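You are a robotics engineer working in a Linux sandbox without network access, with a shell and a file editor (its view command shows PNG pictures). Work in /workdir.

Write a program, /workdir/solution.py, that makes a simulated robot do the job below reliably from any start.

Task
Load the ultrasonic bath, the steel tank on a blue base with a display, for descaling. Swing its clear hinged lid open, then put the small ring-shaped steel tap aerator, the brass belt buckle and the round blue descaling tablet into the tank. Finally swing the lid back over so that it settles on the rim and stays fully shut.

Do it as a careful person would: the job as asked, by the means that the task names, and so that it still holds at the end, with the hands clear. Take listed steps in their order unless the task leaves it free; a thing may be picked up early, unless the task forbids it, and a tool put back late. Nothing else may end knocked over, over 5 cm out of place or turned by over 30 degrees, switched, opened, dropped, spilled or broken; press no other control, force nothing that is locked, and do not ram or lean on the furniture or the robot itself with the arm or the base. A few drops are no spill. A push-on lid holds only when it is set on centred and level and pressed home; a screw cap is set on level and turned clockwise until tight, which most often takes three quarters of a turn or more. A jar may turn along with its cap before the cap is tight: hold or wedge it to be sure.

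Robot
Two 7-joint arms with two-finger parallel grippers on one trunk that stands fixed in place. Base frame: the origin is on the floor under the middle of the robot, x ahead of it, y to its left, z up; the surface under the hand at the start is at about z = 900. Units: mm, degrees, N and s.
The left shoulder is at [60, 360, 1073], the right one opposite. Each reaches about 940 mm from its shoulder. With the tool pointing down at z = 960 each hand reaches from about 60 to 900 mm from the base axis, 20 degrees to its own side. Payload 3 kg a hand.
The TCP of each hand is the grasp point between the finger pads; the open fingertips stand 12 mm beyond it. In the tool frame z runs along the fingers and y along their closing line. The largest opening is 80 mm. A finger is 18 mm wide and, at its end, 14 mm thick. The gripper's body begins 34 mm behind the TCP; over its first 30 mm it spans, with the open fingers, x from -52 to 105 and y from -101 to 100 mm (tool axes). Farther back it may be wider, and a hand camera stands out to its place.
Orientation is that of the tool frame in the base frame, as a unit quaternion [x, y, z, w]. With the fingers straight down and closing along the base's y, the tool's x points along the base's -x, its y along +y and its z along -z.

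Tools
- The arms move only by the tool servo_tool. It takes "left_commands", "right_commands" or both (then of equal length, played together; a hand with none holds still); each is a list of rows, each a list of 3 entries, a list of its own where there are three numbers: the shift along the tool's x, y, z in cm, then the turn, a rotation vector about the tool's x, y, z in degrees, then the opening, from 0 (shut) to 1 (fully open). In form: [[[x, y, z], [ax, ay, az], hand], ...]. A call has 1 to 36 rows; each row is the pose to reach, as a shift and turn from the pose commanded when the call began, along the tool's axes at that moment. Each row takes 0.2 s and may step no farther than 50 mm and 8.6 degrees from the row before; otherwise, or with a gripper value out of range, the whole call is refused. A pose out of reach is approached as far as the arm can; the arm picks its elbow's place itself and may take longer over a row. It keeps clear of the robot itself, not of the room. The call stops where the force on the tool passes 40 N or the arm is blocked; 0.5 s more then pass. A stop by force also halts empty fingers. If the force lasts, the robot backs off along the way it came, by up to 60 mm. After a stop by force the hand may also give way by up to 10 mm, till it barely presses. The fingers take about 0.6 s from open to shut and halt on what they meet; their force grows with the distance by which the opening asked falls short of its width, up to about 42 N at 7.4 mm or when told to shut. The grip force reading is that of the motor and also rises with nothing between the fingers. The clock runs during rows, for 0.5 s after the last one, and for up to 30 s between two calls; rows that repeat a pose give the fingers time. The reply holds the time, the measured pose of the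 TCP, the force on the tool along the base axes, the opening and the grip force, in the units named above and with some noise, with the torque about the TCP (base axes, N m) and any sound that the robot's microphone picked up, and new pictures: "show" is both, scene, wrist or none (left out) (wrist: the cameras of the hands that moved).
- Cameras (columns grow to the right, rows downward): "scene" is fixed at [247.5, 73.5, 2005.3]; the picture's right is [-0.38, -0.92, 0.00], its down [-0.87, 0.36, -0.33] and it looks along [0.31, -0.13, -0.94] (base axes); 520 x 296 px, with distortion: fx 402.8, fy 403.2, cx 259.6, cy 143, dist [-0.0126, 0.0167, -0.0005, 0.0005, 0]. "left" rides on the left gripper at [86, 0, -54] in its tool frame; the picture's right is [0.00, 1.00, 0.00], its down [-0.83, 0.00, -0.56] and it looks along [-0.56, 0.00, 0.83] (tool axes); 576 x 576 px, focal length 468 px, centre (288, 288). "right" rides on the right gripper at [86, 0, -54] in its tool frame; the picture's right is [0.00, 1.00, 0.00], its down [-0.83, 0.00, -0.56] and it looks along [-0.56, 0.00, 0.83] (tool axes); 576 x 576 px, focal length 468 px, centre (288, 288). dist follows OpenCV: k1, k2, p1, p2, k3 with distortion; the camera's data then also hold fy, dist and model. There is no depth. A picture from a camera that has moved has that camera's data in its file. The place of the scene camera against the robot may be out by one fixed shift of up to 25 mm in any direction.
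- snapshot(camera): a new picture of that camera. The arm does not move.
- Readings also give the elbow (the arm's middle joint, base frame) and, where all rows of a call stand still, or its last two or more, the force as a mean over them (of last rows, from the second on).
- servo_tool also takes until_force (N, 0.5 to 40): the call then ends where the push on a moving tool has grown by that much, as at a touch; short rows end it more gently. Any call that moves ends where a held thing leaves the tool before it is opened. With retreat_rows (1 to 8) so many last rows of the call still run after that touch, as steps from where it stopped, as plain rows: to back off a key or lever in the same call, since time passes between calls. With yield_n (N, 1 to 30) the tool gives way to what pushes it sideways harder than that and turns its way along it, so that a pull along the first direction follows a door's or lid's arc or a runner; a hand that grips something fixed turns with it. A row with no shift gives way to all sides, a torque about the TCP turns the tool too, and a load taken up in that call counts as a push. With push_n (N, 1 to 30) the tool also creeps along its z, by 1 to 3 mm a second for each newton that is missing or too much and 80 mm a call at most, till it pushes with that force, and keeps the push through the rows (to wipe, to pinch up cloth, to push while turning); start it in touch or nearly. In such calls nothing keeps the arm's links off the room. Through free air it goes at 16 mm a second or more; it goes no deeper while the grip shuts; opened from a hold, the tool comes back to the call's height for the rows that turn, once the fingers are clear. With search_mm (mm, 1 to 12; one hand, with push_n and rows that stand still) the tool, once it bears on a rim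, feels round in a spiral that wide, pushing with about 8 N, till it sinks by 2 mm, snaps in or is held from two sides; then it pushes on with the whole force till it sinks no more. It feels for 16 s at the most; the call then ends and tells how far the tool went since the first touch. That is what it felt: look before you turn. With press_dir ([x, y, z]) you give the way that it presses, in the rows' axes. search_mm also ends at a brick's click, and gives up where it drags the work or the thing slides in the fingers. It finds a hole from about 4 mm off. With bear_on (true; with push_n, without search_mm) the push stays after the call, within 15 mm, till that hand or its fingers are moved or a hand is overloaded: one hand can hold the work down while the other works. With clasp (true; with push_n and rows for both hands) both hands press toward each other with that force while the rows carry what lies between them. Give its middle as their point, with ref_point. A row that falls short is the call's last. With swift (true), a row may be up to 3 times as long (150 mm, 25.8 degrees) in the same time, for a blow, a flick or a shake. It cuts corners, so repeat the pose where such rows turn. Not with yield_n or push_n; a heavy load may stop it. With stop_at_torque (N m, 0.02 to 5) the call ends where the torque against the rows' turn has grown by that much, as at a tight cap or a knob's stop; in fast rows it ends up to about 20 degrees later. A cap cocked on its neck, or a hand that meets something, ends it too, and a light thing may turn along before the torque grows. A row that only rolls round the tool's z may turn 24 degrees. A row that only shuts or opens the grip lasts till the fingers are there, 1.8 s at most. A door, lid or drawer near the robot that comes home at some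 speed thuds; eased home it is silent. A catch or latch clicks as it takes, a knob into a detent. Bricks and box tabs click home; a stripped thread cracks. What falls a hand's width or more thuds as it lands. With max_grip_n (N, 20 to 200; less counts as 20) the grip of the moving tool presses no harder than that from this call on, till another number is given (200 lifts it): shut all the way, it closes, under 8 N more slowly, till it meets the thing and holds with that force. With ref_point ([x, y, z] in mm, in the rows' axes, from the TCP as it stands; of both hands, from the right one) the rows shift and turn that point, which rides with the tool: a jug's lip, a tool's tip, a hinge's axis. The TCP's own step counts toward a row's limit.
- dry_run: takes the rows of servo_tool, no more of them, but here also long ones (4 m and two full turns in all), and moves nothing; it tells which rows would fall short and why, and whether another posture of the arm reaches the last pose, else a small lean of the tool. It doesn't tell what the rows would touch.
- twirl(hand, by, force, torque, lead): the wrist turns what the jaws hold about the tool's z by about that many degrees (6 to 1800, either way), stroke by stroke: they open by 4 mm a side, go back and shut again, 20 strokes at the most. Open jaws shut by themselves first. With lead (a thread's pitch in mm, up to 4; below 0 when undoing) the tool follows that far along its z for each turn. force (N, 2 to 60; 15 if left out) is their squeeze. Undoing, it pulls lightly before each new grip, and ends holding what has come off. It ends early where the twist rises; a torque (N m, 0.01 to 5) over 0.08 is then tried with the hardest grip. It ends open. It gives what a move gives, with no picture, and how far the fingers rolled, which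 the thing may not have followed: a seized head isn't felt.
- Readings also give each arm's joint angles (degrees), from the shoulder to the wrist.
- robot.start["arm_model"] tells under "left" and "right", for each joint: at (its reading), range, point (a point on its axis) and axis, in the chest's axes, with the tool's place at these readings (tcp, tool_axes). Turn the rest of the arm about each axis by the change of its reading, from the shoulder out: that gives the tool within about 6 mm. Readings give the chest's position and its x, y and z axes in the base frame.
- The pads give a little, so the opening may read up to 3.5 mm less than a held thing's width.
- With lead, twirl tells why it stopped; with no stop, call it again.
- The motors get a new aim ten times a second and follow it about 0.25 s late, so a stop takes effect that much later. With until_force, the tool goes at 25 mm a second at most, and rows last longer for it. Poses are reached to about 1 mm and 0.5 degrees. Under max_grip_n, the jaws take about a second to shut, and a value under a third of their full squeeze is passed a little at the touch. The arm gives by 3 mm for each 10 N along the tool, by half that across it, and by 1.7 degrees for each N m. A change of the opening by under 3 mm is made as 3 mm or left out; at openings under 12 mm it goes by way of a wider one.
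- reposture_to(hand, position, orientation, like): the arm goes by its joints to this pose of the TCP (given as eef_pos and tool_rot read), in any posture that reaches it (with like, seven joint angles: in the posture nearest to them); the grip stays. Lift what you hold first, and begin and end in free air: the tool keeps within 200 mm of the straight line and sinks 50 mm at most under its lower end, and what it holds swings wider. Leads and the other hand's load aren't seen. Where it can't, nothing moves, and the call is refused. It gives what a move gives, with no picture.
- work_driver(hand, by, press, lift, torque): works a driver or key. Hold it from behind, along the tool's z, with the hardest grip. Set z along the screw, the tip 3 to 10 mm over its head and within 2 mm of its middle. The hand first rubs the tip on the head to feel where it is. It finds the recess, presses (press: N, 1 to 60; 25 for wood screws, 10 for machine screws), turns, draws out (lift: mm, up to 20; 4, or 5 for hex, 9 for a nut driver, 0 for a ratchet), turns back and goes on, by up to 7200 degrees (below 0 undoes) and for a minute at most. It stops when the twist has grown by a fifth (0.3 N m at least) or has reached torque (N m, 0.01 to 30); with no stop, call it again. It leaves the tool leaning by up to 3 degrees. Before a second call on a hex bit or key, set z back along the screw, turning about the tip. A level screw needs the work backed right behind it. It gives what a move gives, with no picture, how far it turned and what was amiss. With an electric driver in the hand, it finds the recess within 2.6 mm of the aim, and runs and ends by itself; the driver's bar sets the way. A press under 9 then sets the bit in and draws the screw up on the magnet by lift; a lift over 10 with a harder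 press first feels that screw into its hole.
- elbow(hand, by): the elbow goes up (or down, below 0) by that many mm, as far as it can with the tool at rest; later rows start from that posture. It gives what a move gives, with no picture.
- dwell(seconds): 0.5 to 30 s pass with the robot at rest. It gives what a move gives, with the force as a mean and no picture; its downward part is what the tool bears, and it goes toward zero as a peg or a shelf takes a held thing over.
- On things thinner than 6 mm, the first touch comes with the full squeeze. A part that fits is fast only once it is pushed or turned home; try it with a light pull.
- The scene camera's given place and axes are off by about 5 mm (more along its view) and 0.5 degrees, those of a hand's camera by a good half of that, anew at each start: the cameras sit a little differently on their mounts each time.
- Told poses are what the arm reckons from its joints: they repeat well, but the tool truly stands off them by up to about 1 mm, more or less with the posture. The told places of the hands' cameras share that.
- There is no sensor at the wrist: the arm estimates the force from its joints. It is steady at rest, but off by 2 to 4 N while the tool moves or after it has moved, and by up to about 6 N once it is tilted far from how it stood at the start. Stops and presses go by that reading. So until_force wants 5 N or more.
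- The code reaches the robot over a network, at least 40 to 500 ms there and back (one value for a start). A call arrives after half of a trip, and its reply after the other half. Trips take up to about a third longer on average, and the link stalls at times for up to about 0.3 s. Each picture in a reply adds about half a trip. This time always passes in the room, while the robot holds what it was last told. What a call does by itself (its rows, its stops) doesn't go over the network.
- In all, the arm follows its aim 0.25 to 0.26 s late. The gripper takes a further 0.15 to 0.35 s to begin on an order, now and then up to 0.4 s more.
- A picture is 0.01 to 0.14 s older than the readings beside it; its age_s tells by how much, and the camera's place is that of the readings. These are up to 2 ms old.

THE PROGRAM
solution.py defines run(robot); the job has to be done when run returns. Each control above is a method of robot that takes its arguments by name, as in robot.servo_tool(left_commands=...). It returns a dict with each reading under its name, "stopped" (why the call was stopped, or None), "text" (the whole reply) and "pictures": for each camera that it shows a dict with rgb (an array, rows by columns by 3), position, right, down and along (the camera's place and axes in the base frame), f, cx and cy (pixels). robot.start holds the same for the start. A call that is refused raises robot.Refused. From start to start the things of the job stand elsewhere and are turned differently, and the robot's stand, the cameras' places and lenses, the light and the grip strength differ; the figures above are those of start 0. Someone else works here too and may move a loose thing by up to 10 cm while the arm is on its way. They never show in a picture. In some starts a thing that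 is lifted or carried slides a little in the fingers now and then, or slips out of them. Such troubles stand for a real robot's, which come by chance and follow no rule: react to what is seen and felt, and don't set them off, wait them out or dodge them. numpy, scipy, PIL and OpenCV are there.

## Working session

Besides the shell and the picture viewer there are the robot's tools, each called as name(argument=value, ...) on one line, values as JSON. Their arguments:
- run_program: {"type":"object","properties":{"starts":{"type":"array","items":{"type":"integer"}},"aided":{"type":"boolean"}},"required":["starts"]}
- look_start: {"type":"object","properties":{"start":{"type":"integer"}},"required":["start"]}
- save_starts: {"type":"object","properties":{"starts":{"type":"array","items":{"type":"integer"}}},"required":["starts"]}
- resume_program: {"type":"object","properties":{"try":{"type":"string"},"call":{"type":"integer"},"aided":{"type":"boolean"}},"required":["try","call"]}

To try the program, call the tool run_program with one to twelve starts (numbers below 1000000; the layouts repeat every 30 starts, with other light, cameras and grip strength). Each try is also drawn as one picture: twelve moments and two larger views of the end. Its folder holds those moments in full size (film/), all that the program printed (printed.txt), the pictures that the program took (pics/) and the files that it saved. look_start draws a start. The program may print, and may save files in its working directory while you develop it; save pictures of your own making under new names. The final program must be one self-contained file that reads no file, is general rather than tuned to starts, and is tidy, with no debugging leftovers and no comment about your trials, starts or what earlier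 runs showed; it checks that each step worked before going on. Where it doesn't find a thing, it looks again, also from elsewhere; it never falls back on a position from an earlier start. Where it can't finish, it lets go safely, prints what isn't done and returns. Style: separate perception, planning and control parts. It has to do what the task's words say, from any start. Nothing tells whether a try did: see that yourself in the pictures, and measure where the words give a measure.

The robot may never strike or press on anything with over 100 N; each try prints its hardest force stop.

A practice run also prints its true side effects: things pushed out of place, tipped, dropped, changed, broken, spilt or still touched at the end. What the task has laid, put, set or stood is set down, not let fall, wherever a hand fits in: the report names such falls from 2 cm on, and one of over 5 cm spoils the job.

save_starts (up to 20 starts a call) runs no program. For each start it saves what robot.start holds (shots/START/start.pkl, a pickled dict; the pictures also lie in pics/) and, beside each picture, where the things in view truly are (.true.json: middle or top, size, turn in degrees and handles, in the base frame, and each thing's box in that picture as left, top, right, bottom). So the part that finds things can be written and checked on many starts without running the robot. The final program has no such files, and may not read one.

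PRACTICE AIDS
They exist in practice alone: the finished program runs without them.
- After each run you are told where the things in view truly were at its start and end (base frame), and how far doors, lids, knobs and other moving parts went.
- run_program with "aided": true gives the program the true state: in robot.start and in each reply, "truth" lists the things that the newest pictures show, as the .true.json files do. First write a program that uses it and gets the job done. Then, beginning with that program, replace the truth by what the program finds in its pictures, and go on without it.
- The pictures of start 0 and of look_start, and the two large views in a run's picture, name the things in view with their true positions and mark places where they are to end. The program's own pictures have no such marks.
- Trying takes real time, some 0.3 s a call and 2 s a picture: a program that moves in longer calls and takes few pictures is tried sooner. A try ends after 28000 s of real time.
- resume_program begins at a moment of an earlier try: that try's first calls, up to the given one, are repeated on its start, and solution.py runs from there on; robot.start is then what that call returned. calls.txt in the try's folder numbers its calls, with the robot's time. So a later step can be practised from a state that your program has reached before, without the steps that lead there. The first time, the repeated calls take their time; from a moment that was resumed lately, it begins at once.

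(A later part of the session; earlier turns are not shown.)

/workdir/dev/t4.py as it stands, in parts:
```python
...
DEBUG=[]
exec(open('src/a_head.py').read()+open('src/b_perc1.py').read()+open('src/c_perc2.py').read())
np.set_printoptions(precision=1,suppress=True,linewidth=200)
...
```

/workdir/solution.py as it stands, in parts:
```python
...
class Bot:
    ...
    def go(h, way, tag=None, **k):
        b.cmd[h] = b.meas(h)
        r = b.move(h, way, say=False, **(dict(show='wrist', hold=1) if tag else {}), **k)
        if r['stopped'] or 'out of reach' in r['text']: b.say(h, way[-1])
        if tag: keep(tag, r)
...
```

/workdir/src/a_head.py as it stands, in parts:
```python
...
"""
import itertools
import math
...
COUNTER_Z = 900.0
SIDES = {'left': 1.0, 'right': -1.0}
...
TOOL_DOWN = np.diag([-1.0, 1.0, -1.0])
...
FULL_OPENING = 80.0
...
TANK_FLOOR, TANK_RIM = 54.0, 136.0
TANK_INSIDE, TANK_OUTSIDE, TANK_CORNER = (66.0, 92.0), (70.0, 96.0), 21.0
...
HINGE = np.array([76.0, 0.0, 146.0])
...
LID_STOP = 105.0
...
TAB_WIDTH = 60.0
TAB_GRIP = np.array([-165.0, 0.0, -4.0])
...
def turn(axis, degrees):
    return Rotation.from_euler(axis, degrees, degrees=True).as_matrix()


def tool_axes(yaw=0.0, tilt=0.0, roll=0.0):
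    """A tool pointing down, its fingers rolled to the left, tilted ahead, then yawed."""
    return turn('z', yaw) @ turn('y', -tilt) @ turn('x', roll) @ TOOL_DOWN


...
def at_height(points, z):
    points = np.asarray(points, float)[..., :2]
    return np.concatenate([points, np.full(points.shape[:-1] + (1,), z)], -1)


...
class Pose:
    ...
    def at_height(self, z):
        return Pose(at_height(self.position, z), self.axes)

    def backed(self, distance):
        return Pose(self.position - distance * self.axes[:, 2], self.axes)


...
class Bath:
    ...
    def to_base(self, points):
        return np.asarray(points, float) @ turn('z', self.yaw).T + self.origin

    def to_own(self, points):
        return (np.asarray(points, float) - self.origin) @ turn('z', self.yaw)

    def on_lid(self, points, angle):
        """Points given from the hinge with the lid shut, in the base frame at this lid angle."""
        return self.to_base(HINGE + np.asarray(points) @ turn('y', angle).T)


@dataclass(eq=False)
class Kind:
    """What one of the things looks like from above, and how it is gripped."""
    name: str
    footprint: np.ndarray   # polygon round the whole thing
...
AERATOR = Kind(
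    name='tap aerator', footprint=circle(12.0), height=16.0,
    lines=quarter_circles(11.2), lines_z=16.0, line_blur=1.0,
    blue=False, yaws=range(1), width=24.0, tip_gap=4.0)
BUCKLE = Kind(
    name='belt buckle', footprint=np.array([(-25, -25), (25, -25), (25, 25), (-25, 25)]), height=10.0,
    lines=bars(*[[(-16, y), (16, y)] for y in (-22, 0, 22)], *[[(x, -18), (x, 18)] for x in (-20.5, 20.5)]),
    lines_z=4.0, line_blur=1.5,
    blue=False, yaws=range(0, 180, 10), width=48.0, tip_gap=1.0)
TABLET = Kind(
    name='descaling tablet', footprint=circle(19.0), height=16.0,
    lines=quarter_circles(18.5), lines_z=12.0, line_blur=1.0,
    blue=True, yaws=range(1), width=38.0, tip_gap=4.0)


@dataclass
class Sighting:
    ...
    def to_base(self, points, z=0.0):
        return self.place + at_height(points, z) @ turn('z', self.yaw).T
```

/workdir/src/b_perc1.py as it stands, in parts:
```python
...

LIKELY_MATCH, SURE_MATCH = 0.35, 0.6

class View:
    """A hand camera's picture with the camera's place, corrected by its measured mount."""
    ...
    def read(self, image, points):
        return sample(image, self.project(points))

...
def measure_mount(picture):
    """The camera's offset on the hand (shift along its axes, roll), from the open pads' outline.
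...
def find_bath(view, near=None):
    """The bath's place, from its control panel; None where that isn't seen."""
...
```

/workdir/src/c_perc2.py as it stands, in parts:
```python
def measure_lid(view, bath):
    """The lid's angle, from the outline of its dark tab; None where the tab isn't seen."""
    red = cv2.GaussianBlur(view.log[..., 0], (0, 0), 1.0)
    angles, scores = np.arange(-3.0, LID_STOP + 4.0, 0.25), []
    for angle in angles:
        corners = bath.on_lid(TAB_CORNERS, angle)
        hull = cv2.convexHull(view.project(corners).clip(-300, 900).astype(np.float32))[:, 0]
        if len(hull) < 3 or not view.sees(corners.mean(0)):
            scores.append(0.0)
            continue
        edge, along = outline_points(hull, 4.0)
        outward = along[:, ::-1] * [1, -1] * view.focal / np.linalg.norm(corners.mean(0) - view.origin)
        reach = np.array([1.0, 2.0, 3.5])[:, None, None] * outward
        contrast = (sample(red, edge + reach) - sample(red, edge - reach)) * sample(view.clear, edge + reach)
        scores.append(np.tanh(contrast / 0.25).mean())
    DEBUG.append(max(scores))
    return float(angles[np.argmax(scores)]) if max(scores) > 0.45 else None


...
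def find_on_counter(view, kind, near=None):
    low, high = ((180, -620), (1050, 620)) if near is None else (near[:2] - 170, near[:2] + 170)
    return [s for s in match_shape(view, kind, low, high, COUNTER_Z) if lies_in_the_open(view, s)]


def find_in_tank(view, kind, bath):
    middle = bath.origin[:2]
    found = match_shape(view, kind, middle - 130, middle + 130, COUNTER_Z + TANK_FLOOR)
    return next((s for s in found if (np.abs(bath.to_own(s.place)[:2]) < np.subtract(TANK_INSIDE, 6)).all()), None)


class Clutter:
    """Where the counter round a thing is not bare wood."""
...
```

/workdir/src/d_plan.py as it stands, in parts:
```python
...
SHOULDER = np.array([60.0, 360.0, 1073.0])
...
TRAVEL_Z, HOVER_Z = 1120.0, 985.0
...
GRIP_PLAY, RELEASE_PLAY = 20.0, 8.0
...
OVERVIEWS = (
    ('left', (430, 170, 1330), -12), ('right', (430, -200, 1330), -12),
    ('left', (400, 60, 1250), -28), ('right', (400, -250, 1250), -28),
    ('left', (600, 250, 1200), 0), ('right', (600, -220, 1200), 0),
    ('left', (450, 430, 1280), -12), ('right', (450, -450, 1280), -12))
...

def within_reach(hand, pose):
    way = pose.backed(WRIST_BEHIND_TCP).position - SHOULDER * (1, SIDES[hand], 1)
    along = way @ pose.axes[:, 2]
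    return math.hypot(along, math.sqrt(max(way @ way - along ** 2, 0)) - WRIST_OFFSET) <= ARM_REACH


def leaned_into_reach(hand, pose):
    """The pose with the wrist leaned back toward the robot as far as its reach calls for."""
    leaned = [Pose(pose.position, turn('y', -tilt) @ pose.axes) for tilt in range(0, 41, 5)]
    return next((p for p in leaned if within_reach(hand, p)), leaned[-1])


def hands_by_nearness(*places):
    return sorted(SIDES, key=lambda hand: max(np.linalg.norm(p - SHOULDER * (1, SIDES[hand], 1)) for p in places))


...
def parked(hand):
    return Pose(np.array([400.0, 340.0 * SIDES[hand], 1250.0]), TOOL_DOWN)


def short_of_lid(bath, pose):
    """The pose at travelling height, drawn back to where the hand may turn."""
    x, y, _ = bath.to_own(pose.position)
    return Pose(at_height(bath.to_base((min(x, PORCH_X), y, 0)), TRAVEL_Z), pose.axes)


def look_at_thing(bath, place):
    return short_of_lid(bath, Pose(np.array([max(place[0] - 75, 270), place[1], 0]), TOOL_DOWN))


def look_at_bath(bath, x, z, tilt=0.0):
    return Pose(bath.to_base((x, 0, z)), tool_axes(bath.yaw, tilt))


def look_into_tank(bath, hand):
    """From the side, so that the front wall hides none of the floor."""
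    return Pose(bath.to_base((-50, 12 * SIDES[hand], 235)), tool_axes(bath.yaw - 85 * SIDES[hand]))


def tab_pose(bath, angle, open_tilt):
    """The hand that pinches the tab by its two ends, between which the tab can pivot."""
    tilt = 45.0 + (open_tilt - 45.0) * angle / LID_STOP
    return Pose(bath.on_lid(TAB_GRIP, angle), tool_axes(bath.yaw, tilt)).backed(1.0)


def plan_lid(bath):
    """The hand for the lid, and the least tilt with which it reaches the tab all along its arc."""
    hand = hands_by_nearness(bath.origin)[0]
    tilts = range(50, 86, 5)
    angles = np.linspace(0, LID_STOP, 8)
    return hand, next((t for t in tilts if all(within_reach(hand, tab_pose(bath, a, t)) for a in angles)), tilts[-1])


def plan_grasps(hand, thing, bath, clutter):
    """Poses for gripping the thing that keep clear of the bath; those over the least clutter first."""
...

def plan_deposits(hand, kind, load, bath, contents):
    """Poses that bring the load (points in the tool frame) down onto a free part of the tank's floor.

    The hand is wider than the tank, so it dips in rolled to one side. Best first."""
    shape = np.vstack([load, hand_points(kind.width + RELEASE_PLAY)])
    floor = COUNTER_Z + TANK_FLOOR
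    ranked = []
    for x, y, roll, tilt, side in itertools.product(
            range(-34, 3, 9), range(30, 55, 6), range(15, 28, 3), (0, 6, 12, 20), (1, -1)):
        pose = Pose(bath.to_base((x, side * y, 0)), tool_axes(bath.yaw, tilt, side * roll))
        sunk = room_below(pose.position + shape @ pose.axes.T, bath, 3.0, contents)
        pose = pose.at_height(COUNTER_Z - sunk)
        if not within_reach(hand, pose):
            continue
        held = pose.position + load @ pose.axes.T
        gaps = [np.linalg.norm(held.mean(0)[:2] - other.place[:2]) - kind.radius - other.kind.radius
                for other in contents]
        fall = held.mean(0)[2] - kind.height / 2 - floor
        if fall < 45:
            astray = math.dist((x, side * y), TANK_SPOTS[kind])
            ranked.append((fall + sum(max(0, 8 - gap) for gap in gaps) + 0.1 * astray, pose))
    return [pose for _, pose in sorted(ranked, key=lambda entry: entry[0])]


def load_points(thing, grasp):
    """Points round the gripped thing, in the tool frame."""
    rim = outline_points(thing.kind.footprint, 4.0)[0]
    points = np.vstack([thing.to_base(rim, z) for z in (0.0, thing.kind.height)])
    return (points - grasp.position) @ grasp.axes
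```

```bash
cd /workdir && python - <<'E'
s=open('src/d_plan.py').read()
s=s.replace("key=lambda hand: max(np.linalg.norm(p - SHOULDER * (1, SIDES[hand], 1)) for p in places))","key=lambda hand: sum(np.linalg.norm(p - shoulder(hand)) for p in places))")
s=s.replace("position - SHOULDER * (1, SIDES[hand], 1)","position - shoulder(hand)")
s=s.replace("def within_reach(hand, pose):","def shoulder(hand):\n    return SHOULDER * (1, SIDES[hand], 1)\n\n\ndef within_reach(hand, pose):")
s=s.replace("np.array([400.0, 340.0 * SIDES[hand], 1250.0])","np.array([390.0, 400.0 * SIDES[hand], 1250.0])")
s=s.replace('''def look_at_bath(bath, x, z, tilt=0.0):
    return Pose(bath.to_base((x, 0, z)), tool_axes(bath.yaw, tilt))
''','''def looks_at_bath(bath):
    """A close look at the panel and the shut lid, and a wider one that takes in the open lid too."""
    return [Pose(bath.to_base((-145, 0, 240)), tool_axes(bath.yaw)),
            Pose(bath.to_base((-200, 0, 400)), tool_axes(bath.yaw, 14))]
''')
s=s.replace('''def plan_lid(bath):''','''def tab_arc(bath, start, end, open_tilt, step):
    angles = np.linspace(start, end, math.ceil(abs(end - start) / step) + 1)
    return [tab_pose(bath, angle, open_tilt) for angle in angles]


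def plan_lid(bath):''')
s=s.replace('''    tilts = range(50, 86, 5)
    angles = np.linspace(0, LID_STOP, 8)
    return hand, next((t for t in tilts if all(within_reach(hand, tab_pose(bath, a, t)) for a in angles)), tilts[-1])''','''    for tilt in range(50, 86, 5):
        if all(within_reach(hand, pose) for pose in tab_arc(bath, 0.0, LID_STOP, tilt, 15.0)):
            break
    return hand, tilt''')
open('src/d_plan.py','w').write(s)
s=open('src/a_head.py').read()
s=s.replace('''        return self.to_base(HINGE + np.asarray(points) @ turn('y', angle).T)
''','''        return self.to_base(HINGE + np.asarray(points) @ turn('y', angle).T)

    def lid_angle(self, tab):
        """The lid's angle when its tab is gripped at this place."""
        x, _, z = self.to_own(tab) - HINGE
        return math.degrees(math.atan2(z, -x) - math.atan2(TAB_GRIP[2], -TAB_GRIP[0]))
''')
open('src/a_head.py','w').write(s)
E
cat > src/e_ctrl.py <<'E'


# ======================================================================================
# Control
# ======================================================================================

MAX_ROWS, ROW_TURN = 36, 7.0


def subdivide(path, step):
    """The poses after the first along this path, at most one row's step and turn apart."""
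    poses = []
    for a, b in zip(path, path[1:]):
        shift, swing = b.position - a.position, Rotation.from_matrix(a.axes.T @ b.axes).as_rotvec()
        count = max(1, math.ceil(np.linalg.norm(shift) / step), math.ceil(np.degrees(np.linalg.norm(swing)) / ROW_TURN))
        poses += [Pose(a.position + shift * share, a.axes @ Rotation.from_rotvec(swing * share).as_matrix())
                  for share in np.arange(1, count + 1) / count]
    return poses


class Arm:
    """One arm with its gripper and its camera."""

    def __init__(self, robot, hand):
        self.robot, self.hand = robot, hand
        self.reading = robot.start
        self.opening = FULL_OPENING
        self.easy_posture = self.joints
        self.mounts = [measure_mount(robot.start['pictures'][hand])]

    @property
    def pose(self):
        return Pose(np.array(self.reading[f'{self.hand}_eef_pos'], float),
                    Rotation.from_quat(self.reading[f'{self.hand}_tool_rot']).as_matrix())

    @property
    def joints(self):
        return list(self.reading[f'{self.hand}_joint angles'])

    @property
    def width(self):
        return self.reading[f'{self.hand}_gripper_width']

    def rows(self, poses):
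        here = self.pose
        return [[((pose.position - here.position) @ here.axes / 10).tolist(),
                 Rotation.from_matrix(here.axes.T @ pose.axes).as_rotvec(degrees=True).tolist(),
                 min(1.0, self.opening / FULL_OPENING)] for pose in poses]

    def servo(self, rows, **options):
        self.reading = self.robot.servo_tool(**{f'{self.hand}_commands': rows}, **options)

    def can_follow(self, *path):
        reply = self.robot.dry_run(**{f'{self.hand}_commands': self.rows(path)})
        return f'{self.hand} hand would fall short' not in reply

    def move(self, *path, step=40.0, touch=None):
        """Follow the path, stopping at a push of touch newtons. True if the hand got to its end."""
        poses = subdivide([self.pose, *path], step)
        options = {} if touch is None else {'until_force': touch}
        for first in range(0, len(poses), MAX_ROWS - 1):
            part = poses[first:first + MAX_ROWS - 1]
            self.servo(self.rows(part + part[-1:]), **options)
            if self.reading['stopped'] or np.linalg.norm(self.pose.position - part[-1].position) > 6.0:
                return False
        return True

    def set_fingers(self, opening, **options):
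        self.opening = opening
        self.servo([[[0, 0, 0], [0, 0, 0], min(1.0, opening / FULL_OPENING)]] * 3, **options)

    def grip(self, force):
        self.set_fingers(0.0, max_grip_n=force)

    def holds(self, width):
        return self.opening == 0.0 and abs(self.width - (width - 1.5)) < 6.0

    def look(self):
        picture = self.robot.snapshot(camera=self.hand)['pictures'][self.hand]
        if self.width > FULL_OPENING - 0.6 and len(self.mounts) < 4:
            self.mounts.append(measure_mount(picture))
        return View(picture, self.pose.position, max(self.mounts, key=lambda fit: fit[1])[0])

    def park(self):
        """Go out of the other arm's way, and unwind the joints if they have drifted far round."""
        goal = parked(self.hand)
        if np.linalg.norm(self.pose.position - goal.position) < 20.0:
            return
        self.move(goal)
        if abs(self.joints[0] - self.easy_posture[0]) > 60.0:
            with contextlib.suppress(self.robot.Refused):
                self.reading = self.robot.reposture_to(
                    hand=self.hand, position=goal.position.tolist(),
                    orientation=Rotation.from_matrix(goal.axes).as_quat().tolist(), like=self.easy_posture)
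E
cat > src/f_job.py <<'E'


# ======================================================================================
# The job
# ======================================================================================

ATTEMPTS = 6
LID_OPEN, LID_SHUT = 102.0, 0.0
LID_GRIP_N, THING_GRIP_N = 20.0, 30.0
LIGHT_TOUCH_N, BUMP_N = 6.0, 9.0


class Failure(Exception):
    """The job can't go on."""


class Slipped(Exception):
    """The carried thing has left the fingers."""


class Job:
    def __init__(self, robot):
        self.arms = {hand: Arm(robot, hand) for hand in SIDES}
        self.bath = None
        self.overviews = []     # the latest pictures of the whole counter
        self.contents = {}      # what has been seen in the tank, by kind
        self.blocked = []       # grasps that met something on the way down

    # ---- Getting about

    def take(self, hand):
        """The arm to work with, once the other one is out of its way."""
        for other in self.arms.values():
            if other.hand != hand:
                other.park()
        return self.arms[hand]

    def look_from(self, arm, pose):
        arm.move(leaned_into_reach(arm.hand, pose))
        return arm.look()

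    def way_out(self, arm):
        """The path straight up, back from the open lid, and round to pointing down."""
        above = arm.pose.at_height(max(TRAVEL_Z, arm.pose.position[2]))
        clear = short_of_lid(self.bath, above)
        return [above, clear, leaned_into_reach(arm.hand, Pose(clear.position, TOOL_DOWN))]

    def look_round(self):
        """New pictures of the counter from one place after another, for as long as they are asked for."""
        for hand, place, tilt in OVERVIEWS:
            view = self.look_from(self.take(hand), Pose(np.array(place, float), tool_axes(0.0, tilt)))
            self.overviews = [view] + self.overviews[:1]
            yield view

    # ---- The bath and its lid

    def locate_bath(self):
        for view in self.look_round():
            self.bath = find_bath(view)
            if self.bath and any(self.bath_views(self.take(plan_lid(self.bath)[0]))):
                return
        raise Failure('the bath was not found')

    def bath_views(self, arm):
        """Pictures that show the bath, close ones first. Each brings its place up to date."""
        for pose in looks_at_bath(self.bath):
            view = self.look_from(arm, pose)
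            bath = find_bath(view, self.bath)
            if bath:
                self.bath = bath
                yield view

    def swing_lid(self, target):
        def arrived(angle):
            return angle is not None and (angle < 1.5 if target == LID_SHUT else angle > target - 8.0)

        for _ in range(ATTEMPTS):
            arm = self.take(plan_lid(self.bath)[0])
            angles = (measure_lid(view, self.bath) for view in self.bath_views(arm))
            rough = next((angle for angle in angles if angle is not None), None)
            if rough is None:
                self.locate_bath()
                continue
            tilt = plan_lid(self.bath)[1]
            angle = self.face_tab(arm, rough, tilt)
            if angle is not None and not arrived(angle):
                angle = self.face_tab(arm, self.move_tab(arm, angle, target, tilt), tilt)
            arm.move(leaned_into_reach(arm.hand, looks_at_bath(self.bath)[0]))
            if arrived(angle):
                return True
        return False

    def face_tab(self, arm, angle, tilt):
        """Stand off from where the tab is at this angle, and measure the angle from there."""
        arm.move(tab_pose(self.bath, angle, tilt).backed(90.0), step=25.0)
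        return measure_lid(arm.look(), self.bath)

    def move_tab(self, arm, start, target, tilt):
        """Pinch the tab, lead it along its arc and let go. Returns the angle that the hand got to."""
        start = float(np.clip(start, LID_SHUT, LID_STOP))
        pinch = tab_pose(self.bath, start, tilt)
        if arm.move(pinch.backed(30.0), step=20.0) and arm.move(pinch, step=5.0, touch=BUMP_N):
            arm.grip(LID_GRIP_N)
        if arm.holds(TAB_WIDTH):
            opened = target != LID_SHUT and arm.move(*tab_arc(self.bath, start, target, tilt, 3.2))
            if not opened and arm.holds(TAB_WIDTH):
                self.ease_lid_down(arm, tilt)
        arm.set_fingers(FULL_OPENING)
        return float(np.clip(self.bath.lid_angle(arm.pose.position), LID_SHUT, LID_STOP))

    def ease_lid_down(self, arm, tilt):
        """Lower the held lid, slowly at the last, until the rim is felt to take it."""
        angle = self.bath.lid_angle(arm.pose.position)
        slow_from = min(angle, 7.0)
        if arm.move(*tab_arc(self.bath, angle, slow_from, tilt, 3.2)):
            arm.move(*tab_arc(self.bath, slow_from, LID_SHUT - 1.5, tilt, 0.7), touch=LIGHT_TOUCH_N)

    # ---- The things

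    def guesses(self, kind, near):
        """Places where the thing may be: where it last was, then whatever wider looks show."""
        if near is not None:
            yield near
        known = [s for view in self.overviews for s in find_on_counter(view, kind) if s.score > GOOD_MATCH]
        if known:
            yield max(known, key=lambda s: s.score).place
        for view in self.look_round():
            yield from (s.place for s in find_on_counter(view, kind)[:2] if s.score > GOOD_MATCH)

    def locate(self, kind, near, rank):
        """The arm that is to fetch the thing, its close picture of it and the sighting; or None."""
        for guess in self.guesses(kind, near):
            for _ in range(3):
                arm = self.take(hands_by_nearness(guess, self.bath.origin)[rank])
                view = self.look_from(arm, look_at_thing(self.bath, guess))
                found = [s for s in find_on_counter(view, kind, guess) if s.score > GOOD_MATCH]
                if not found:
                    break
                if np.linalg.norm(found[0].place - guess) < 40.0:
                    if found[0].score > SURE_MATCH:
                        return arm, view, found[0]
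                    break
                guess = found[0].place
        return None

    def pick(self, arm, thing, grasp):
        """Go down onto the thing and grip it. Returns its points in the tool frame, or None."""
        kind, above = thing.kind, grasp.at_height(TRAVEL_Z)
        arm.opening = kind.width + GRIP_PLAY
        if not (arm.move(short_of_lid(self.bath, above)) and arm.move(above, grasp.at_height(HOVER_Z), touch=BUMP_N)):
            self.blocked.append(grasp)
            return None
        again = next((s for s in find_on_counter(arm.look(), kind, thing.place) if still_there(thing, s)), None)
        if again is None:
            return None
        grasp = Pose(grasp.position + again.place - thing.place, grasp.axes)
        touch_z = grasp.position[2] - kind.tip_gap
        if arm.move(grasp.at_height(HOVER_Z - 10.0), grasp.at_height(touch_z + 8.0), touch=LIGHT_TOUCH_N):
            arm.move(grasp.at_height(touch_z - 5.0), step=2.5, touch=LIGHT_TOUCH_N)
        if arm.pose.position[2] > touch_z + 4.5:
            self.blocked.append(grasp)
            return None
        arm.move(grasp.at_height(arm.pose.position[2] + kind.tip_gap))
        arm.grip(THING_GRIP_N)
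        if arm.holds(kind.width):
            return load_points(again, arm.pose)
        arm.set_fingers(kind.width + GRIP_PLAY)
        return None

    def carry(self, arm, kind, *path, **options):
        arrived = arm.move(*path, **options)
        if not arrived:
            arm.grip(THING_GRIP_N)
        if not arm.holds(kind.width):
            raise Slipped
        return arrived

    def put_in_tank(self, arm, kind, load):
        """Lower the held thing into the tank and let go of it there. False if no way in was found."""
        rim = COUNTER_Z + TANK_RIM
        self.carry(arm, kind, *self.way_out(arm), step=25.0)
        for attempt in range(3):
            self.carry(arm, kind, leaned_into_reach(arm.hand, looks_at_bath(self.bath)[0]), step=25.0)
            if not any(self.bath_views(arm)):
                return False
            deposits = plan_deposits(arm.hand, kind, load, self.bath, list(self.contents.values()))
            deposit = next((p for p in deposits[10 * attempt::4][:15] if arm.can_follow(p.at_height(TRAVEL_Z), p)), None)
            if deposit is None:
                return False
            if (self.carry(arm, kind, deposit.at_height(TRAVEL_Z), deposit.at_height(rim + 50.0), step=25.0)
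                    and self.carry(arm, kind, deposit.at_height(deposit.position[2] + 10.0), touch=BUMP_N)):
                self.carry(arm, kind, deposit.at_height(deposit.position[2] - 3.0), step=2.5, touch=LIGHT_TOUCH_N)
            if arm.pose.position[2] < rim - 25.0:
                arm.set_fingers(arm.width + RELEASE_PLAY + 1.5)
                arm.move(arm.pose.at_height(rim + 30.0), step=10.0)
                return True
            self.carry(arm, kind, arm.pose.at_height(TRAVEL_Z), step=25.0)
        return False

    def put_back(self, arm, kind, grasp):
        above = grasp.at_height(TRAVEL_Z)
        self.carry(arm, kind, *self.way_out(arm), short_of_lid(self.bath, above), above, step=25.0)
        self.carry(arm, kind, grasp.backed(-3.0), step=4.0, touch=LIGHT_TOUCH_N)
        arm.set_fingers(kind.width + GRIP_PLAY)

    def withdraw(self, arm):
        above, *rest = self.way_out(arm)
        arm.move(above, step=25.0)
        arm.opening = FULL_OPENING
        arm.move(*rest)

    def seen_in_tank(self, arm, kind):
        """Look into the tank from one side, then from the other, and note where things lie."""
        for side in (SIDES[arm.hand], -SIDES[arm.hand]):
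            view = self.look_from(arm, look_into_tank(self.bath, side))
            self.withdraw(arm)
            for other in {kind, *self.contents}:
                sighting = find_in_tank(view, other, self.bath)
                if sighting:
                    self.contents[other] = sighting
            if kind in self.contents:
                return True
        return False

    def load(self, kind):
        """Bring one thing into the tank, starting afresh whenever it is missed, moved or lost."""
        near, rank = None, 0
        for _ in range(ATTEMPTS):
            found = self.locate(kind, near, rank)
            if found is None:
                break
            arm, view, thing = found
            near = thing.place
            grasps = [g for g in plan_grasps(arm.hand, thing, self.bath, Clutter(view, thing))
                      if not any(alike(g, other) for other in self.blocked)]
            grasp = next((g for g in grasps[:15] if arm.can_follow(g.at_height(TRAVEL_Z), g)), None)
            if grasp is None:
                rank = 1 - rank
                continue
            load = self.pick(arm, thing, grasp)
            try:
                if load is not None and not self.put_in_tank(arm, kind, load):
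                    self.put_back(arm, kind, grasp)
                    rank = 1 - rank
            except Slipped:
                print(f'The {kind.name} slipped out of the fingers.')
                near = at_height(arm.pose.position, COUNTER_Z)
            self.withdraw(arm)
            if load is not None and self.seen_in_tank(arm, kind):
                return True
        return self.seen_in_tank(self.take(plan_lid(self.bath)[0]), kind)

    # ---- The whole

    def work(self, undone):
        """Do the steps in their order, striking each from the list once it has been seen to be done."""
        self.locate_bath()
        if not self.swing_lid(LID_OPEN):
            raise Failure('the lid would not open')
        undone.remove('open the lid')
        for kind in KINDS:
            if self.load(kind):
                undone.remove(f'put in the {kind.name}')
        if self.swing_lid(LID_SHUT):
            undone.remove('shut the lid')

    def stand_clear(self):
        for arm in self.arms.values():
            if arm.opening < FULL_OPENING:
                arm.set_fingers(min(FULL_OPENING, arm.width + RELEASE_PLAY))
                self.withdraw(arm)
            arm.park()


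def run(robot):
    undone = ['open the lid', *(f'put in the {kind.name}' for kind in KINDS), 'shut the lid']
    job = Job(robot)
    try:
        job.work(undone)
    except (Failure, robot.Refused) as reason:
        print(f'Stopped: {reason}.')
    with contextlib.suppress(robot.Refused):
        job.stand_clear()
    print(f'Not done: {", ".join(undone)}.' if undone else 'The bath is loaded and its lid is shut.')
E
python - <<'E'
s=open('/workdir/src/a_head.py').read()
s=s.replace("import itertools","import contextlib\nimport itertools")
s=s.replace("width=38.0, tip_gap=4.0)\n","width=38.0, tip_gap=4.0)\nKINDS = (AERATOR, BUCKLE, TABLET)\n")
open('/workdir/src/a_head.py','w').write(s)
s=open('/workdir/src/b_perc1.py').read()
s=s.replace("LIKELY_MATCH, SURE_MATCH = 0.35, 0.6","LIKELY_MATCH, GOOD_MATCH, SURE_MATCH = 0.35, 0.5, 0.6")
open('/workdir/src/b_perc1.py','w').write(s)
s=open('/workdir/src/c_perc2.py').read()
s=s.replace("    DEBUG.append(max(scores))\n","")
s=s.replace('''    return next((s for s in found if (np.abs(bath.to_own(s.place)[:2]) < np.subtract(TANK_INSIDE, 6)).all()), None)
''','''    inside = (s for s in found if (np.abs(bath.to_own(s.place)[:2]) < np.subtract(TANK_INSIDE, 6)).all())
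    return next((s for s in inside if s.score > GOOD_MATCH), None)


def still_there(before, after):
    """Whether two sightings show the same thing in the same place."""
    turned = abs((after.yaw - before.yaw + 45) % 90 - 45)
    return after.score > GOOD_MATCH and np.linalg.norm(after.place - before.place) < 6.0 and turned < 8.0
''')
open('/workdir/src/c_perc2.py','w').write(s)
s=open('/workdir/src/d_plan.py').read()
s=s.replace('''def look_into_tank(bath, hand):
    """From the side, so that the front wall hides none of the floor."""
    return Pose(bath.to_base((-50, 12 * SIDES[hand], 235)), tool_axes(bath.yaw - 85 * SIDES[hand]))''','''def look_into_tank(bath, side):
    """From one side, so that the front wall hides none of the floor."""
    return Pose(bath.to_base((-50, 12 * side, 235)), tool_axes(bath.yaw - 85 * side))''')
s=s.replace('''def plan_deposits''','''def alike(a, b):
    swing = Rotation.from_matrix(a.axes.T @ b.axes).magnitude()
    return np.linalg.norm(a.position - b.position) < 8.0 and swing < math.radians(35.0)


def plan_deposits''')
open('/workdir/src/d_plan.py','w').write(s)
E
cat > dev/debug.py <<'E'


# ---------------- debugging tail
import pickle as _pk, time as _time, inspect as _ins
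np.set_printoptions(precision=1, suppress=True, linewidth=220)
_T = {}; _VIEWS = []; _clock = [0]
_N = {'tap aerator': 'tap aerator', 'belt buckle': 'brass belt buckle', 'descaling tablet': 'descaling tablet'}
def _eul(R):
    y, t, r = Rotation.from_matrix(R @ TOOL_DOWN).as_euler('ZYX', degrees=True); return np.array([y, -t, r]).round()
def _note(r):
    for t in r.get('truth') or []: _T[t['name']] = t
def _who():
    return '<'.join(f.function for f in _ins.stack(0)[2:7] if not f.function.startswith(('_', '<')) and f.function not in ('move', 'servo', 'work', 'run'))
_servo = Arm.servo
def _s(self, rows, **o):
    _servo(self, rows, **o); r = self.reading; h = self.hand; _note(r); _clock[0] = r['time_s']
    extra = [l for l in r['text'].split('\n') if not l.startswith(('left_', 'right_', 'chest', 'time_s', 'left joints', 'right joints', 'truth'))]
    print(f"  t{r['time_s']:.0f} {h[0]} {_who()} n{len(rows)} {self.pose.position} {_eul(self.pose.axes)} F{r[h+'_contact_force']} w{self.width} q{np.round(self.joints).astype(int)} el{r[h+'_elbow'][2]:.0f} {str(extra)[:230] if extra else ''}")
Arm.servo = _s
_look = Arm.look
def _l(self):
    snap = self.robot.snapshot
    class R:
        def snapshot(s, **k):
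            r = snap(**k); _note(r); s.r = r; return r
    real, self.robot = self.robot, R()
    v = _look(self); pic = self.robot.r['pictures'][self.hand]; self.robot = real
    _VIEWS.append(dict(tag=_who(), hand=self.hand, pic=pic, tcp=self.pose.position, mount=max(self.mounts, key=lambda f: f[1])[0], truth=dict(_T), t=_clock[0]))
    print(f'  view {len(_VIEWS)-1}')
    return v
Arm.look = _l
_cf = Arm.can_follow
def _c(self, *p):
    ok = _cf(self, *p); print('  dry', ok, p[-1].position, _eul(p[-1].axes)); return ok
Arm.can_follow = _c
def _wrap(name, show):
    f = globals()[name]
    def g(*a, **k):
        t0 = _time.process_time(); r = f(*a, **k); print(f'{name} ({_time.process_time()-t0:.1f}s):', show(r, *a)); return r
    globals()[name] = g
def _sg(s): return s and f'{s.place} yaw{s.yaw:.0f} {s.score:.2f}'
def _tr(kind):
    t = _T.get(_N[kind.name]); return t and (t['centre'], t['yaw'], t['tilt'])
_wrap('find_bath', lambda r, *a: (r and np.array([r.x, r.y, r.yaw]), _T.get('ultrasonic bath lid', {}).get('pivot')))
_wrap('measure_lid', lambda r, *a: (r, _T.get('ultrasonic bath lid', {}).get('now')))
_wrap('find_on_counter', lambda r, v, k, *a: (k.name, [_sg(s) for s in r[:2]], _tr(k)))
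_wrap('find_in_tank', lambda r, v, k, *a: (k.name, _sg(r), _tr(k)))
_wrap('plan_grasps', lambda r, *a: (len(r), [_eul(p.axes) for p in r[:3]]))
_wrap('plan_deposits', lambda r, *a: len(r))
_run = run
def run(robot):
    _note(robot.start)
    try: _run(robot)
    finally: _pk.dump(_VIEWS, open('views.pkl', 'wb'))
E
cat > dev/build.sh <<'E'
#!/bin/bash
cd /workdir; cat src/[a-f]_*.py > solution.py; [ "$1" = debug ] && cat dev/debug.py >> solution.py; python -m pyflakes solution.py 2>/dev/null; python -c "import solution" ; wc -l solution.py
E
chmod +x dev/build.sh; dev/build.sh debug
```

```text
1080 solution.py
```

run_program(starts=[0,5], aided=true)

```text
start 0: the program ran to its end; ended at 287 s after 140 calls; force stops 0; side effects: brass belt buckle was let fall 4 cm into its place; picture: runs/007_start0/film.png
truly, at the start (base frame, mm): ultrasonic bath lid middle [745.0, 80.0, 1041.0], turned to -0.0 degrees (shut 0.0, open 105.0); tap aerator middle [782.0, 240.0, 908.0], turned 102.0 degrees; ultrasonic bath top [750.0, 80.0, 954.0], turned -90.0 degrees; brass belt buckle middle [561.0, 100.0, 904.0], turned -70.0 degrees; descaling tablet middle [415.0, -225.0, 908.0], turned 170.0 degrees
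truly, at the end (base frame, mm): ultrasonic bath lid middle [747.0, 79.0, 1041.0], turned to -0.0 degrees (shut 0.0, open 105.0); tap aerator middle [727.0, 133.0, 962.0], turned 158.0 degrees; brass belt buckle middle [740.0, 39.0, 958.0], turned 80.0 degrees; descaling tablet middle [758.0, 113.0, 962.0], turned 172.0 degrees; wind-up torch crank middle [568.0, -558.0, 966.0], turned to 0.0 degrees (shut 0.0, open 360.0); sponge middle [550.0, 350.0, 916.0]; battery tester button middle [576.0, -334.0, 927.0], slid to -0.0 (shut 0.0, open 3.0); nail brush middle [510.0, 560.0, 917.0], turned -75.0 degrees; wind-up torch switch switch middle [609.0, -501.0, 941.0], turned to -0.0 degrees (shut 0.0, open 20.0); battery tester middle [610.0, -360.0, 919.0], turned -90.0 degrees; wind-up torch middle [601.0, -535.0, 920.0], turned -104.0 degrees; battery charger refresh button middle [575.0, -200.0, 925.0], slid to -0.0 (shut 0.0, open 3.0); yellow duster middle [387.0, 119.0, 901.0], its own corners [[256.0, 235.0, 901.0], [268.0, -4.0, 901.0], [510.0, 6.0, 901.0], [498.0, 245.0, 901.0]], 100% lying open
truly, parts that move: ultrasonic bath lid turns from 0 (shut) to 105 (open) degrees: -0 at the start, -0 to 102.3 on the way, -0 at the end; battery tester button slides from 0 (shut) to 3 (open) mm: -0 at the start, -0 to -0 on the way, -0 at the end; wind-up torch switch switch turns from 0 (shut) to 20 (open) degrees: -0 at the start, -0 to -0 on the way, -0 at the end; battery charger refresh button slides from 0 (shut) to 3 (open) mm: -0 at the start, -0 to -0 on the way, -0 at the end; ultrasonic bath time button slides from 0 (shut) to 3 (open) mm: -0 at the start, -0 to -0 on the way, -0 at the end; ultrasonic bath start button slides from 0 (shut) to 3 (open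) mm: -0 at the start, -0 to -0 on the way, -0 at the end; left top drawer slides from 0 (shut) to 380 (open) mm: 0 at the start, 0 to 0 on the way, 0 at the end; crank washer crank turns from 0 (shut) to 360 (open) degrees: 0 at the start, 0 to 0 on the way, 0 at the end
 51 -25  82 -42] el1255 
  view 23
  t245 r withdraw<seen_in_tank<load n2 [ 699.9   68.8 1135.2] [ 85.   1. -10.] F[-1.4, 0.4, -0.4] w79.9 q[ 21  43  28  51 -25  82 -42] el1255 
  t249 r withdraw<seen_in_tank<load n15 [ 680.1   69.  1120.6] [0. 5. 0.] F[-0.8, -1.3, 0.7] w79.9 q[ 26  40  17  55 -14  82  40] el1265 
find_in_tank (0.2s): ('belt buckle', '[736.1  39.3 954. ] yaw82 0.85', ([739.0, 39.0, 958.0], 80.0, 176))
find_in_tank (0.1s): ('tap aerator', '[725.6 136.3 954. ] yaw0 0.69', ([725.0, 135.0, 962.0], 158.0, 0))
find_in_tank (0.1s): ('descaling tablet', '[756.6 116.3 954. ] yaw0 0.87', ([757.0, 114.0, 962.0], 172.0, 0))
  t253 r park<take<swing_lid n16 [ 390.2 -400.6 1249.7] [0. 0. 0.] F[-0.5, -0.1, -1.3] w79.9 q[ -1 -40  -4 129  -2  91  -4] el1368 
  t256 l look_from<bath_views n12 [ 605.    79.8 1138.7] [0. 0. 0.] F[-0.7, -0.8, -1.2] w79.9 q[ 8 10 21 96 -4 74 30] el1371 
  view 24
find_bath (0.1s): (array([749.5,  78.9,  -0.1]), [826.0, 80.0, 1046.0])
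measure_lid (0.1s): (14.25, 102.3)
  t259 l face_tab<swing_lid n8 [ 599.1   79.  1147.6] [ 0. 46. -1.] F[-1.2, 0.2, 0.7] w79.9 q[  4  -7  23 128 -47  23  66] el1396 
  view 25
measure_lid (0.3s): (102.0, 102.3)
  t262 l move_tab<swing_lid n14 [ 832.8   78.4 1227. ] [-1. 50.  1.] F[-2.2, 0.9, -1.6] w79.9 q[  6  30  21  73 -45  37  46] el1310 
  t264 l move_tab<swing_lid n7 [ 854.7   78.2 1208.8] [ 0. 50. -0.] F[-2.4, 0.2, 0.1] w79.9 q[  8  35  20  68 -45  38  46] el1288 
  t267 l set_fingers<grip<move_tab<swing_lid n3 [ 854.5   78.9 1209.1] [ 0. 50. -0.] F[-2.5, 0.5, -0.1] w59.9 q[  8  35  20  68 -45  38  46] el1289 
  t274 l ease_lid_down<move_tab<swing_lid n32 [ 660.2   78.7 1062.3] [-0. 46.  0.] F[-6.8, -0.5, 2.1] w59.9 q[  9  10  15 119 -68  20  82] el1372 
  t277 l ease_lid_down<move_tab<swing_lid n15 [ 659.3   78.4 1040.6] [ 0. 45. -0.] F[-6.0, 0.8, 6.0] w59.9 q[ 10  12  14 119 -71  20  85] el1367 
  t279 l set_fingers<move_tab<swing_lid n3 [ 659.3   78.4 1040.6] [ 0. 45. -0.] F[-2.5, 0.9, 1.7] w79.9 q[ 10  11  14 119 -71  20  85] el1367 
  t281 l face_tab<swing_lid n5 [ 598.8   80.2 1104. ] [-0. 45.  0.] F[-1.7, -0.8, 0.3] w79.9 q[ 10  -3  17 129 -55  22  74] el1393 
  view 26
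measure_lid (0.2s): (0.25, -0.0)
  t284 l swing_lid n8 [ 604.    79.5 1140.7] [-1.  0.  0.] F[-0.2, -1.2, -0.8] w79.9 q[13  9 16 97 -3 74 28] el1372 
  t286 l park<stand_clear n12 [ 389.4  399.8 1249.4] [-0. -0. -0.] F[0.3, -0.6, -1.4] w79.9 q[  1 -40  -5 129  -3  91  -3] el1368 
The bath is loaded and its lid is shut.

start 5: the program ran to its end; ended at 46 s after 25 calls; force stops 0; side effects: none; picture: runs/007_start5/film.png
truly, at the start (base frame, mm): ultrasonic bath lid middle [795.0, -20.0, 1041.0], turned to -0.0 degrees (shut 0.0, open 105.0); tap aerator middle [585.0, 92.0, 908.0], turned 170.0 degrees; ultrasonic bath top [800.0, -20.0, 954.0], turned -90.0 degrees; brass belt buckle middle [604.0, 9.0, 904.0], turned -46.0 degrees; descaling tablet middle [533.0, -333.0, 908.0], turned 86.0 degrees; sponge middle [600.0, 250.0, 916.0]
truly, at the end (base frame, mm): ultrasonic bath lid middle [795.0, -20.0, 1041.0], turned to -0.0 degrees (shut 0.0, open 105.0); tap aerator middle [585.0, 92.0, 908.0], turned 170.0 degrees; ultrasonic bath top [800.0, -20.0, 954.0], turned -90.0 degrees; brass belt buckle middle [604.0, 9.0, 904.0], turned -46.0 degrees; descaling tablet middle [533.0, -333.0, 908.0], turned 86.0 degrees; nail brush middle [560.0, 460.0, 917.0], turned -75.0 degrees; battery tester button middle [626.0, -434.0, 927.0], slid to -0.0 (shut 0.0, open 3.0); battery charger refresh button middle [625.0, -300.0, 925.0], slid to -0.0 (shut 0.0, open 3.0); sponge middle [600.0, 250.0, 916.0]; battery tester middle [660.0, -460.0, 919.0], turned -90.0 degrees; wind-up torch crank middle [617.0, -658.0, 966.0], turned to 0.0 degrees (shut 0.0, open 360.0)
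truly, parts that move: ultrasonic bath lid turns from 0 (shut) to 105 (open) degrees: -0 at the start, -0 to -0 on the way, -0 at the end; battery tester button slides from 0 (shut) to 3 (open) mm: -0 at the start, -0 to -0 on the way, -0 at the end; battery charger refresh button slides from 0 (shut) to 3 (open) mm: -0 at the start, -0 to -0 on the way, -0 at the end; wind-up torch crank turns from 0 (shut) to 360 (open) degrees: 0 at the start, 0 to 0 on the way, 0 at the end; ultrasonic bath time button slides from 0 (shut) to 3 (open) mm: -0 at the start, -0 to -0 on the way, -0 at the end; ultrasonic bath start button slides from 0 (shut) to 3 (open) mm: -0 at the start, -0 to -0 on the way, -0 at the end; crank washer crank turns from 0 (shut) to 360 (open) degrees: 0 at the start, 0 to 0 on the way, 0 at the end; wind-up torch switch switch turns from 0 (shut) to 20 (open) degrees: -0 at the start, -0 to -0 on the way, -0 at the end
   0.] F[-0.9, 0.8, -1.7] w80.1 q[  8 -16  10  95   7 112  20] el1399 
  view 1
find_bath (0.6s): (None, [876.0, -20.0, 1046.0])
  t13 r park<take<look_round<locate_bath n7 [ 389.8 -400.4 1250.5] [ 0. -0.  0.] F[-0.9, -0.1, -1.7] w80.1 q[  2 -40  -6 128  -4  91  -3] el1368 
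  t16 l look_from<look_round<locate_bath n10 [ 401.    60.5 1249.6] [  0. -28.   0.] F[0.4, -1.5, 0.3] w80.1 q[ 18  -4  15  95  16 112  36] el1393 
  view 2
find_bath (0.6s): (None, [876.0, -20.0, 1046.0])
  t20 l park<take<look_round<locate_bath n10 [ 389.7  400.1 1248.9] [-0. -0. -0.] F[-0.8, -2.2, -0.6] w80.1 q[  7 -40  -9 129  -6  91   0] el1366 
  t21 r look_from<look_round<locate_bath n5 [ 401.  -249.4 1249.4] [ -0. -28.   0.] F[1.8, 1.7, -3.9] w80.1 q[  6 -17   6 108   8 116  14] el1399 
  view 3
find_bath (0.6s): (None, [876.0, -20.0, 1046.0])
  t24 r park<take<look_round<locate_bath n5 [ 390.2 -400.3 1251.2] [-0. -0. -0.] F[0.4, 2.1, -1.9] w80.1 q[  1 -40  -5 128  -4  91  -3] el1368 
  t26 l look_from<look_round<locate_bath n8 [ 600.4  249.8 1199.8] [ 0.  0. -0.] F[0.1, -1.2, -1.6] w80.1 q[ 12  -2  -1 102   0  80  12] el1392 
  view 4
find_bath (0.6s): (None, [876.0, -20.0, 1046.0])
  t30 l park<take<look_round<locate_bath n8 [ 389.4  400.9 1250.9] [ 0.  0. -0.] F[0.1, -1.0, -1.2] w80.1 q[  7 -41 -10 129  -6  91   0] el1366 
  t33 r look_from<look_round<locate_bath n9 [ 600.1 -219.9 1200.8] [0. 0. 0.] F[-0.1, 0.0, -1.9] w80.1 q[  7  -1   7 101   0  80  14] el1390 
  view 5
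find_bath (0.6s): (None, [876.0, -20.0, 1046.0])
  t36 r park<take<look_round<locate_bath n9 [ 389.4 -400.2 1249.6] [0. 0. 0.] F[-1.0, 0.6, -1.1] w80.1 q[  0 -40  -5 129  -3  91  -3] el1368 
  t38 l look_from<look_round<locate_bath n3 [ 451.   429.2 1279.3] [ -0. -13.  -0.] F[-0.2, -2.0, -0.5] w80.1 q[  8 -20 -13 106  -5 106  -5] el1398 
  view 6
find_bath (0.6s): (None, [876.0, -20.0, 1046.0])
  t41 l park<take<look_round<locate_bath n3 [ 389.7  400.4 1250. ] [0. 0. 0.] F[-0.4, -1.5, -0.7] w80.1 q[  7 -41  -9 129  -6  91   0] el1366 
  t43 r look_from<look_round<locate_bath n4 [ 450.4 -449.8 1279.4] [  0. -12.   0.] F[-0.2, 1.3, -1.9] w80.1 q[  0 -19  -9 106  -5 105 -10] el1398 
  view 7
find_bath (0.6s): (None, [876.0, -20.0, 1046.0])
Stopped: the bath was not found.
  t46 r park<stand_clear n4 [ 390.6 -400.3 1250.1] [-0. -0. -0.] F[0.6, -0.6, -0.9] w80.1 q[  2 -40  -6 129  -4  91  -2] el1369 
Not done: open the lid, put in the tap aerator, put in the belt buckle, put in the descaling tablet, shut the lid.
```

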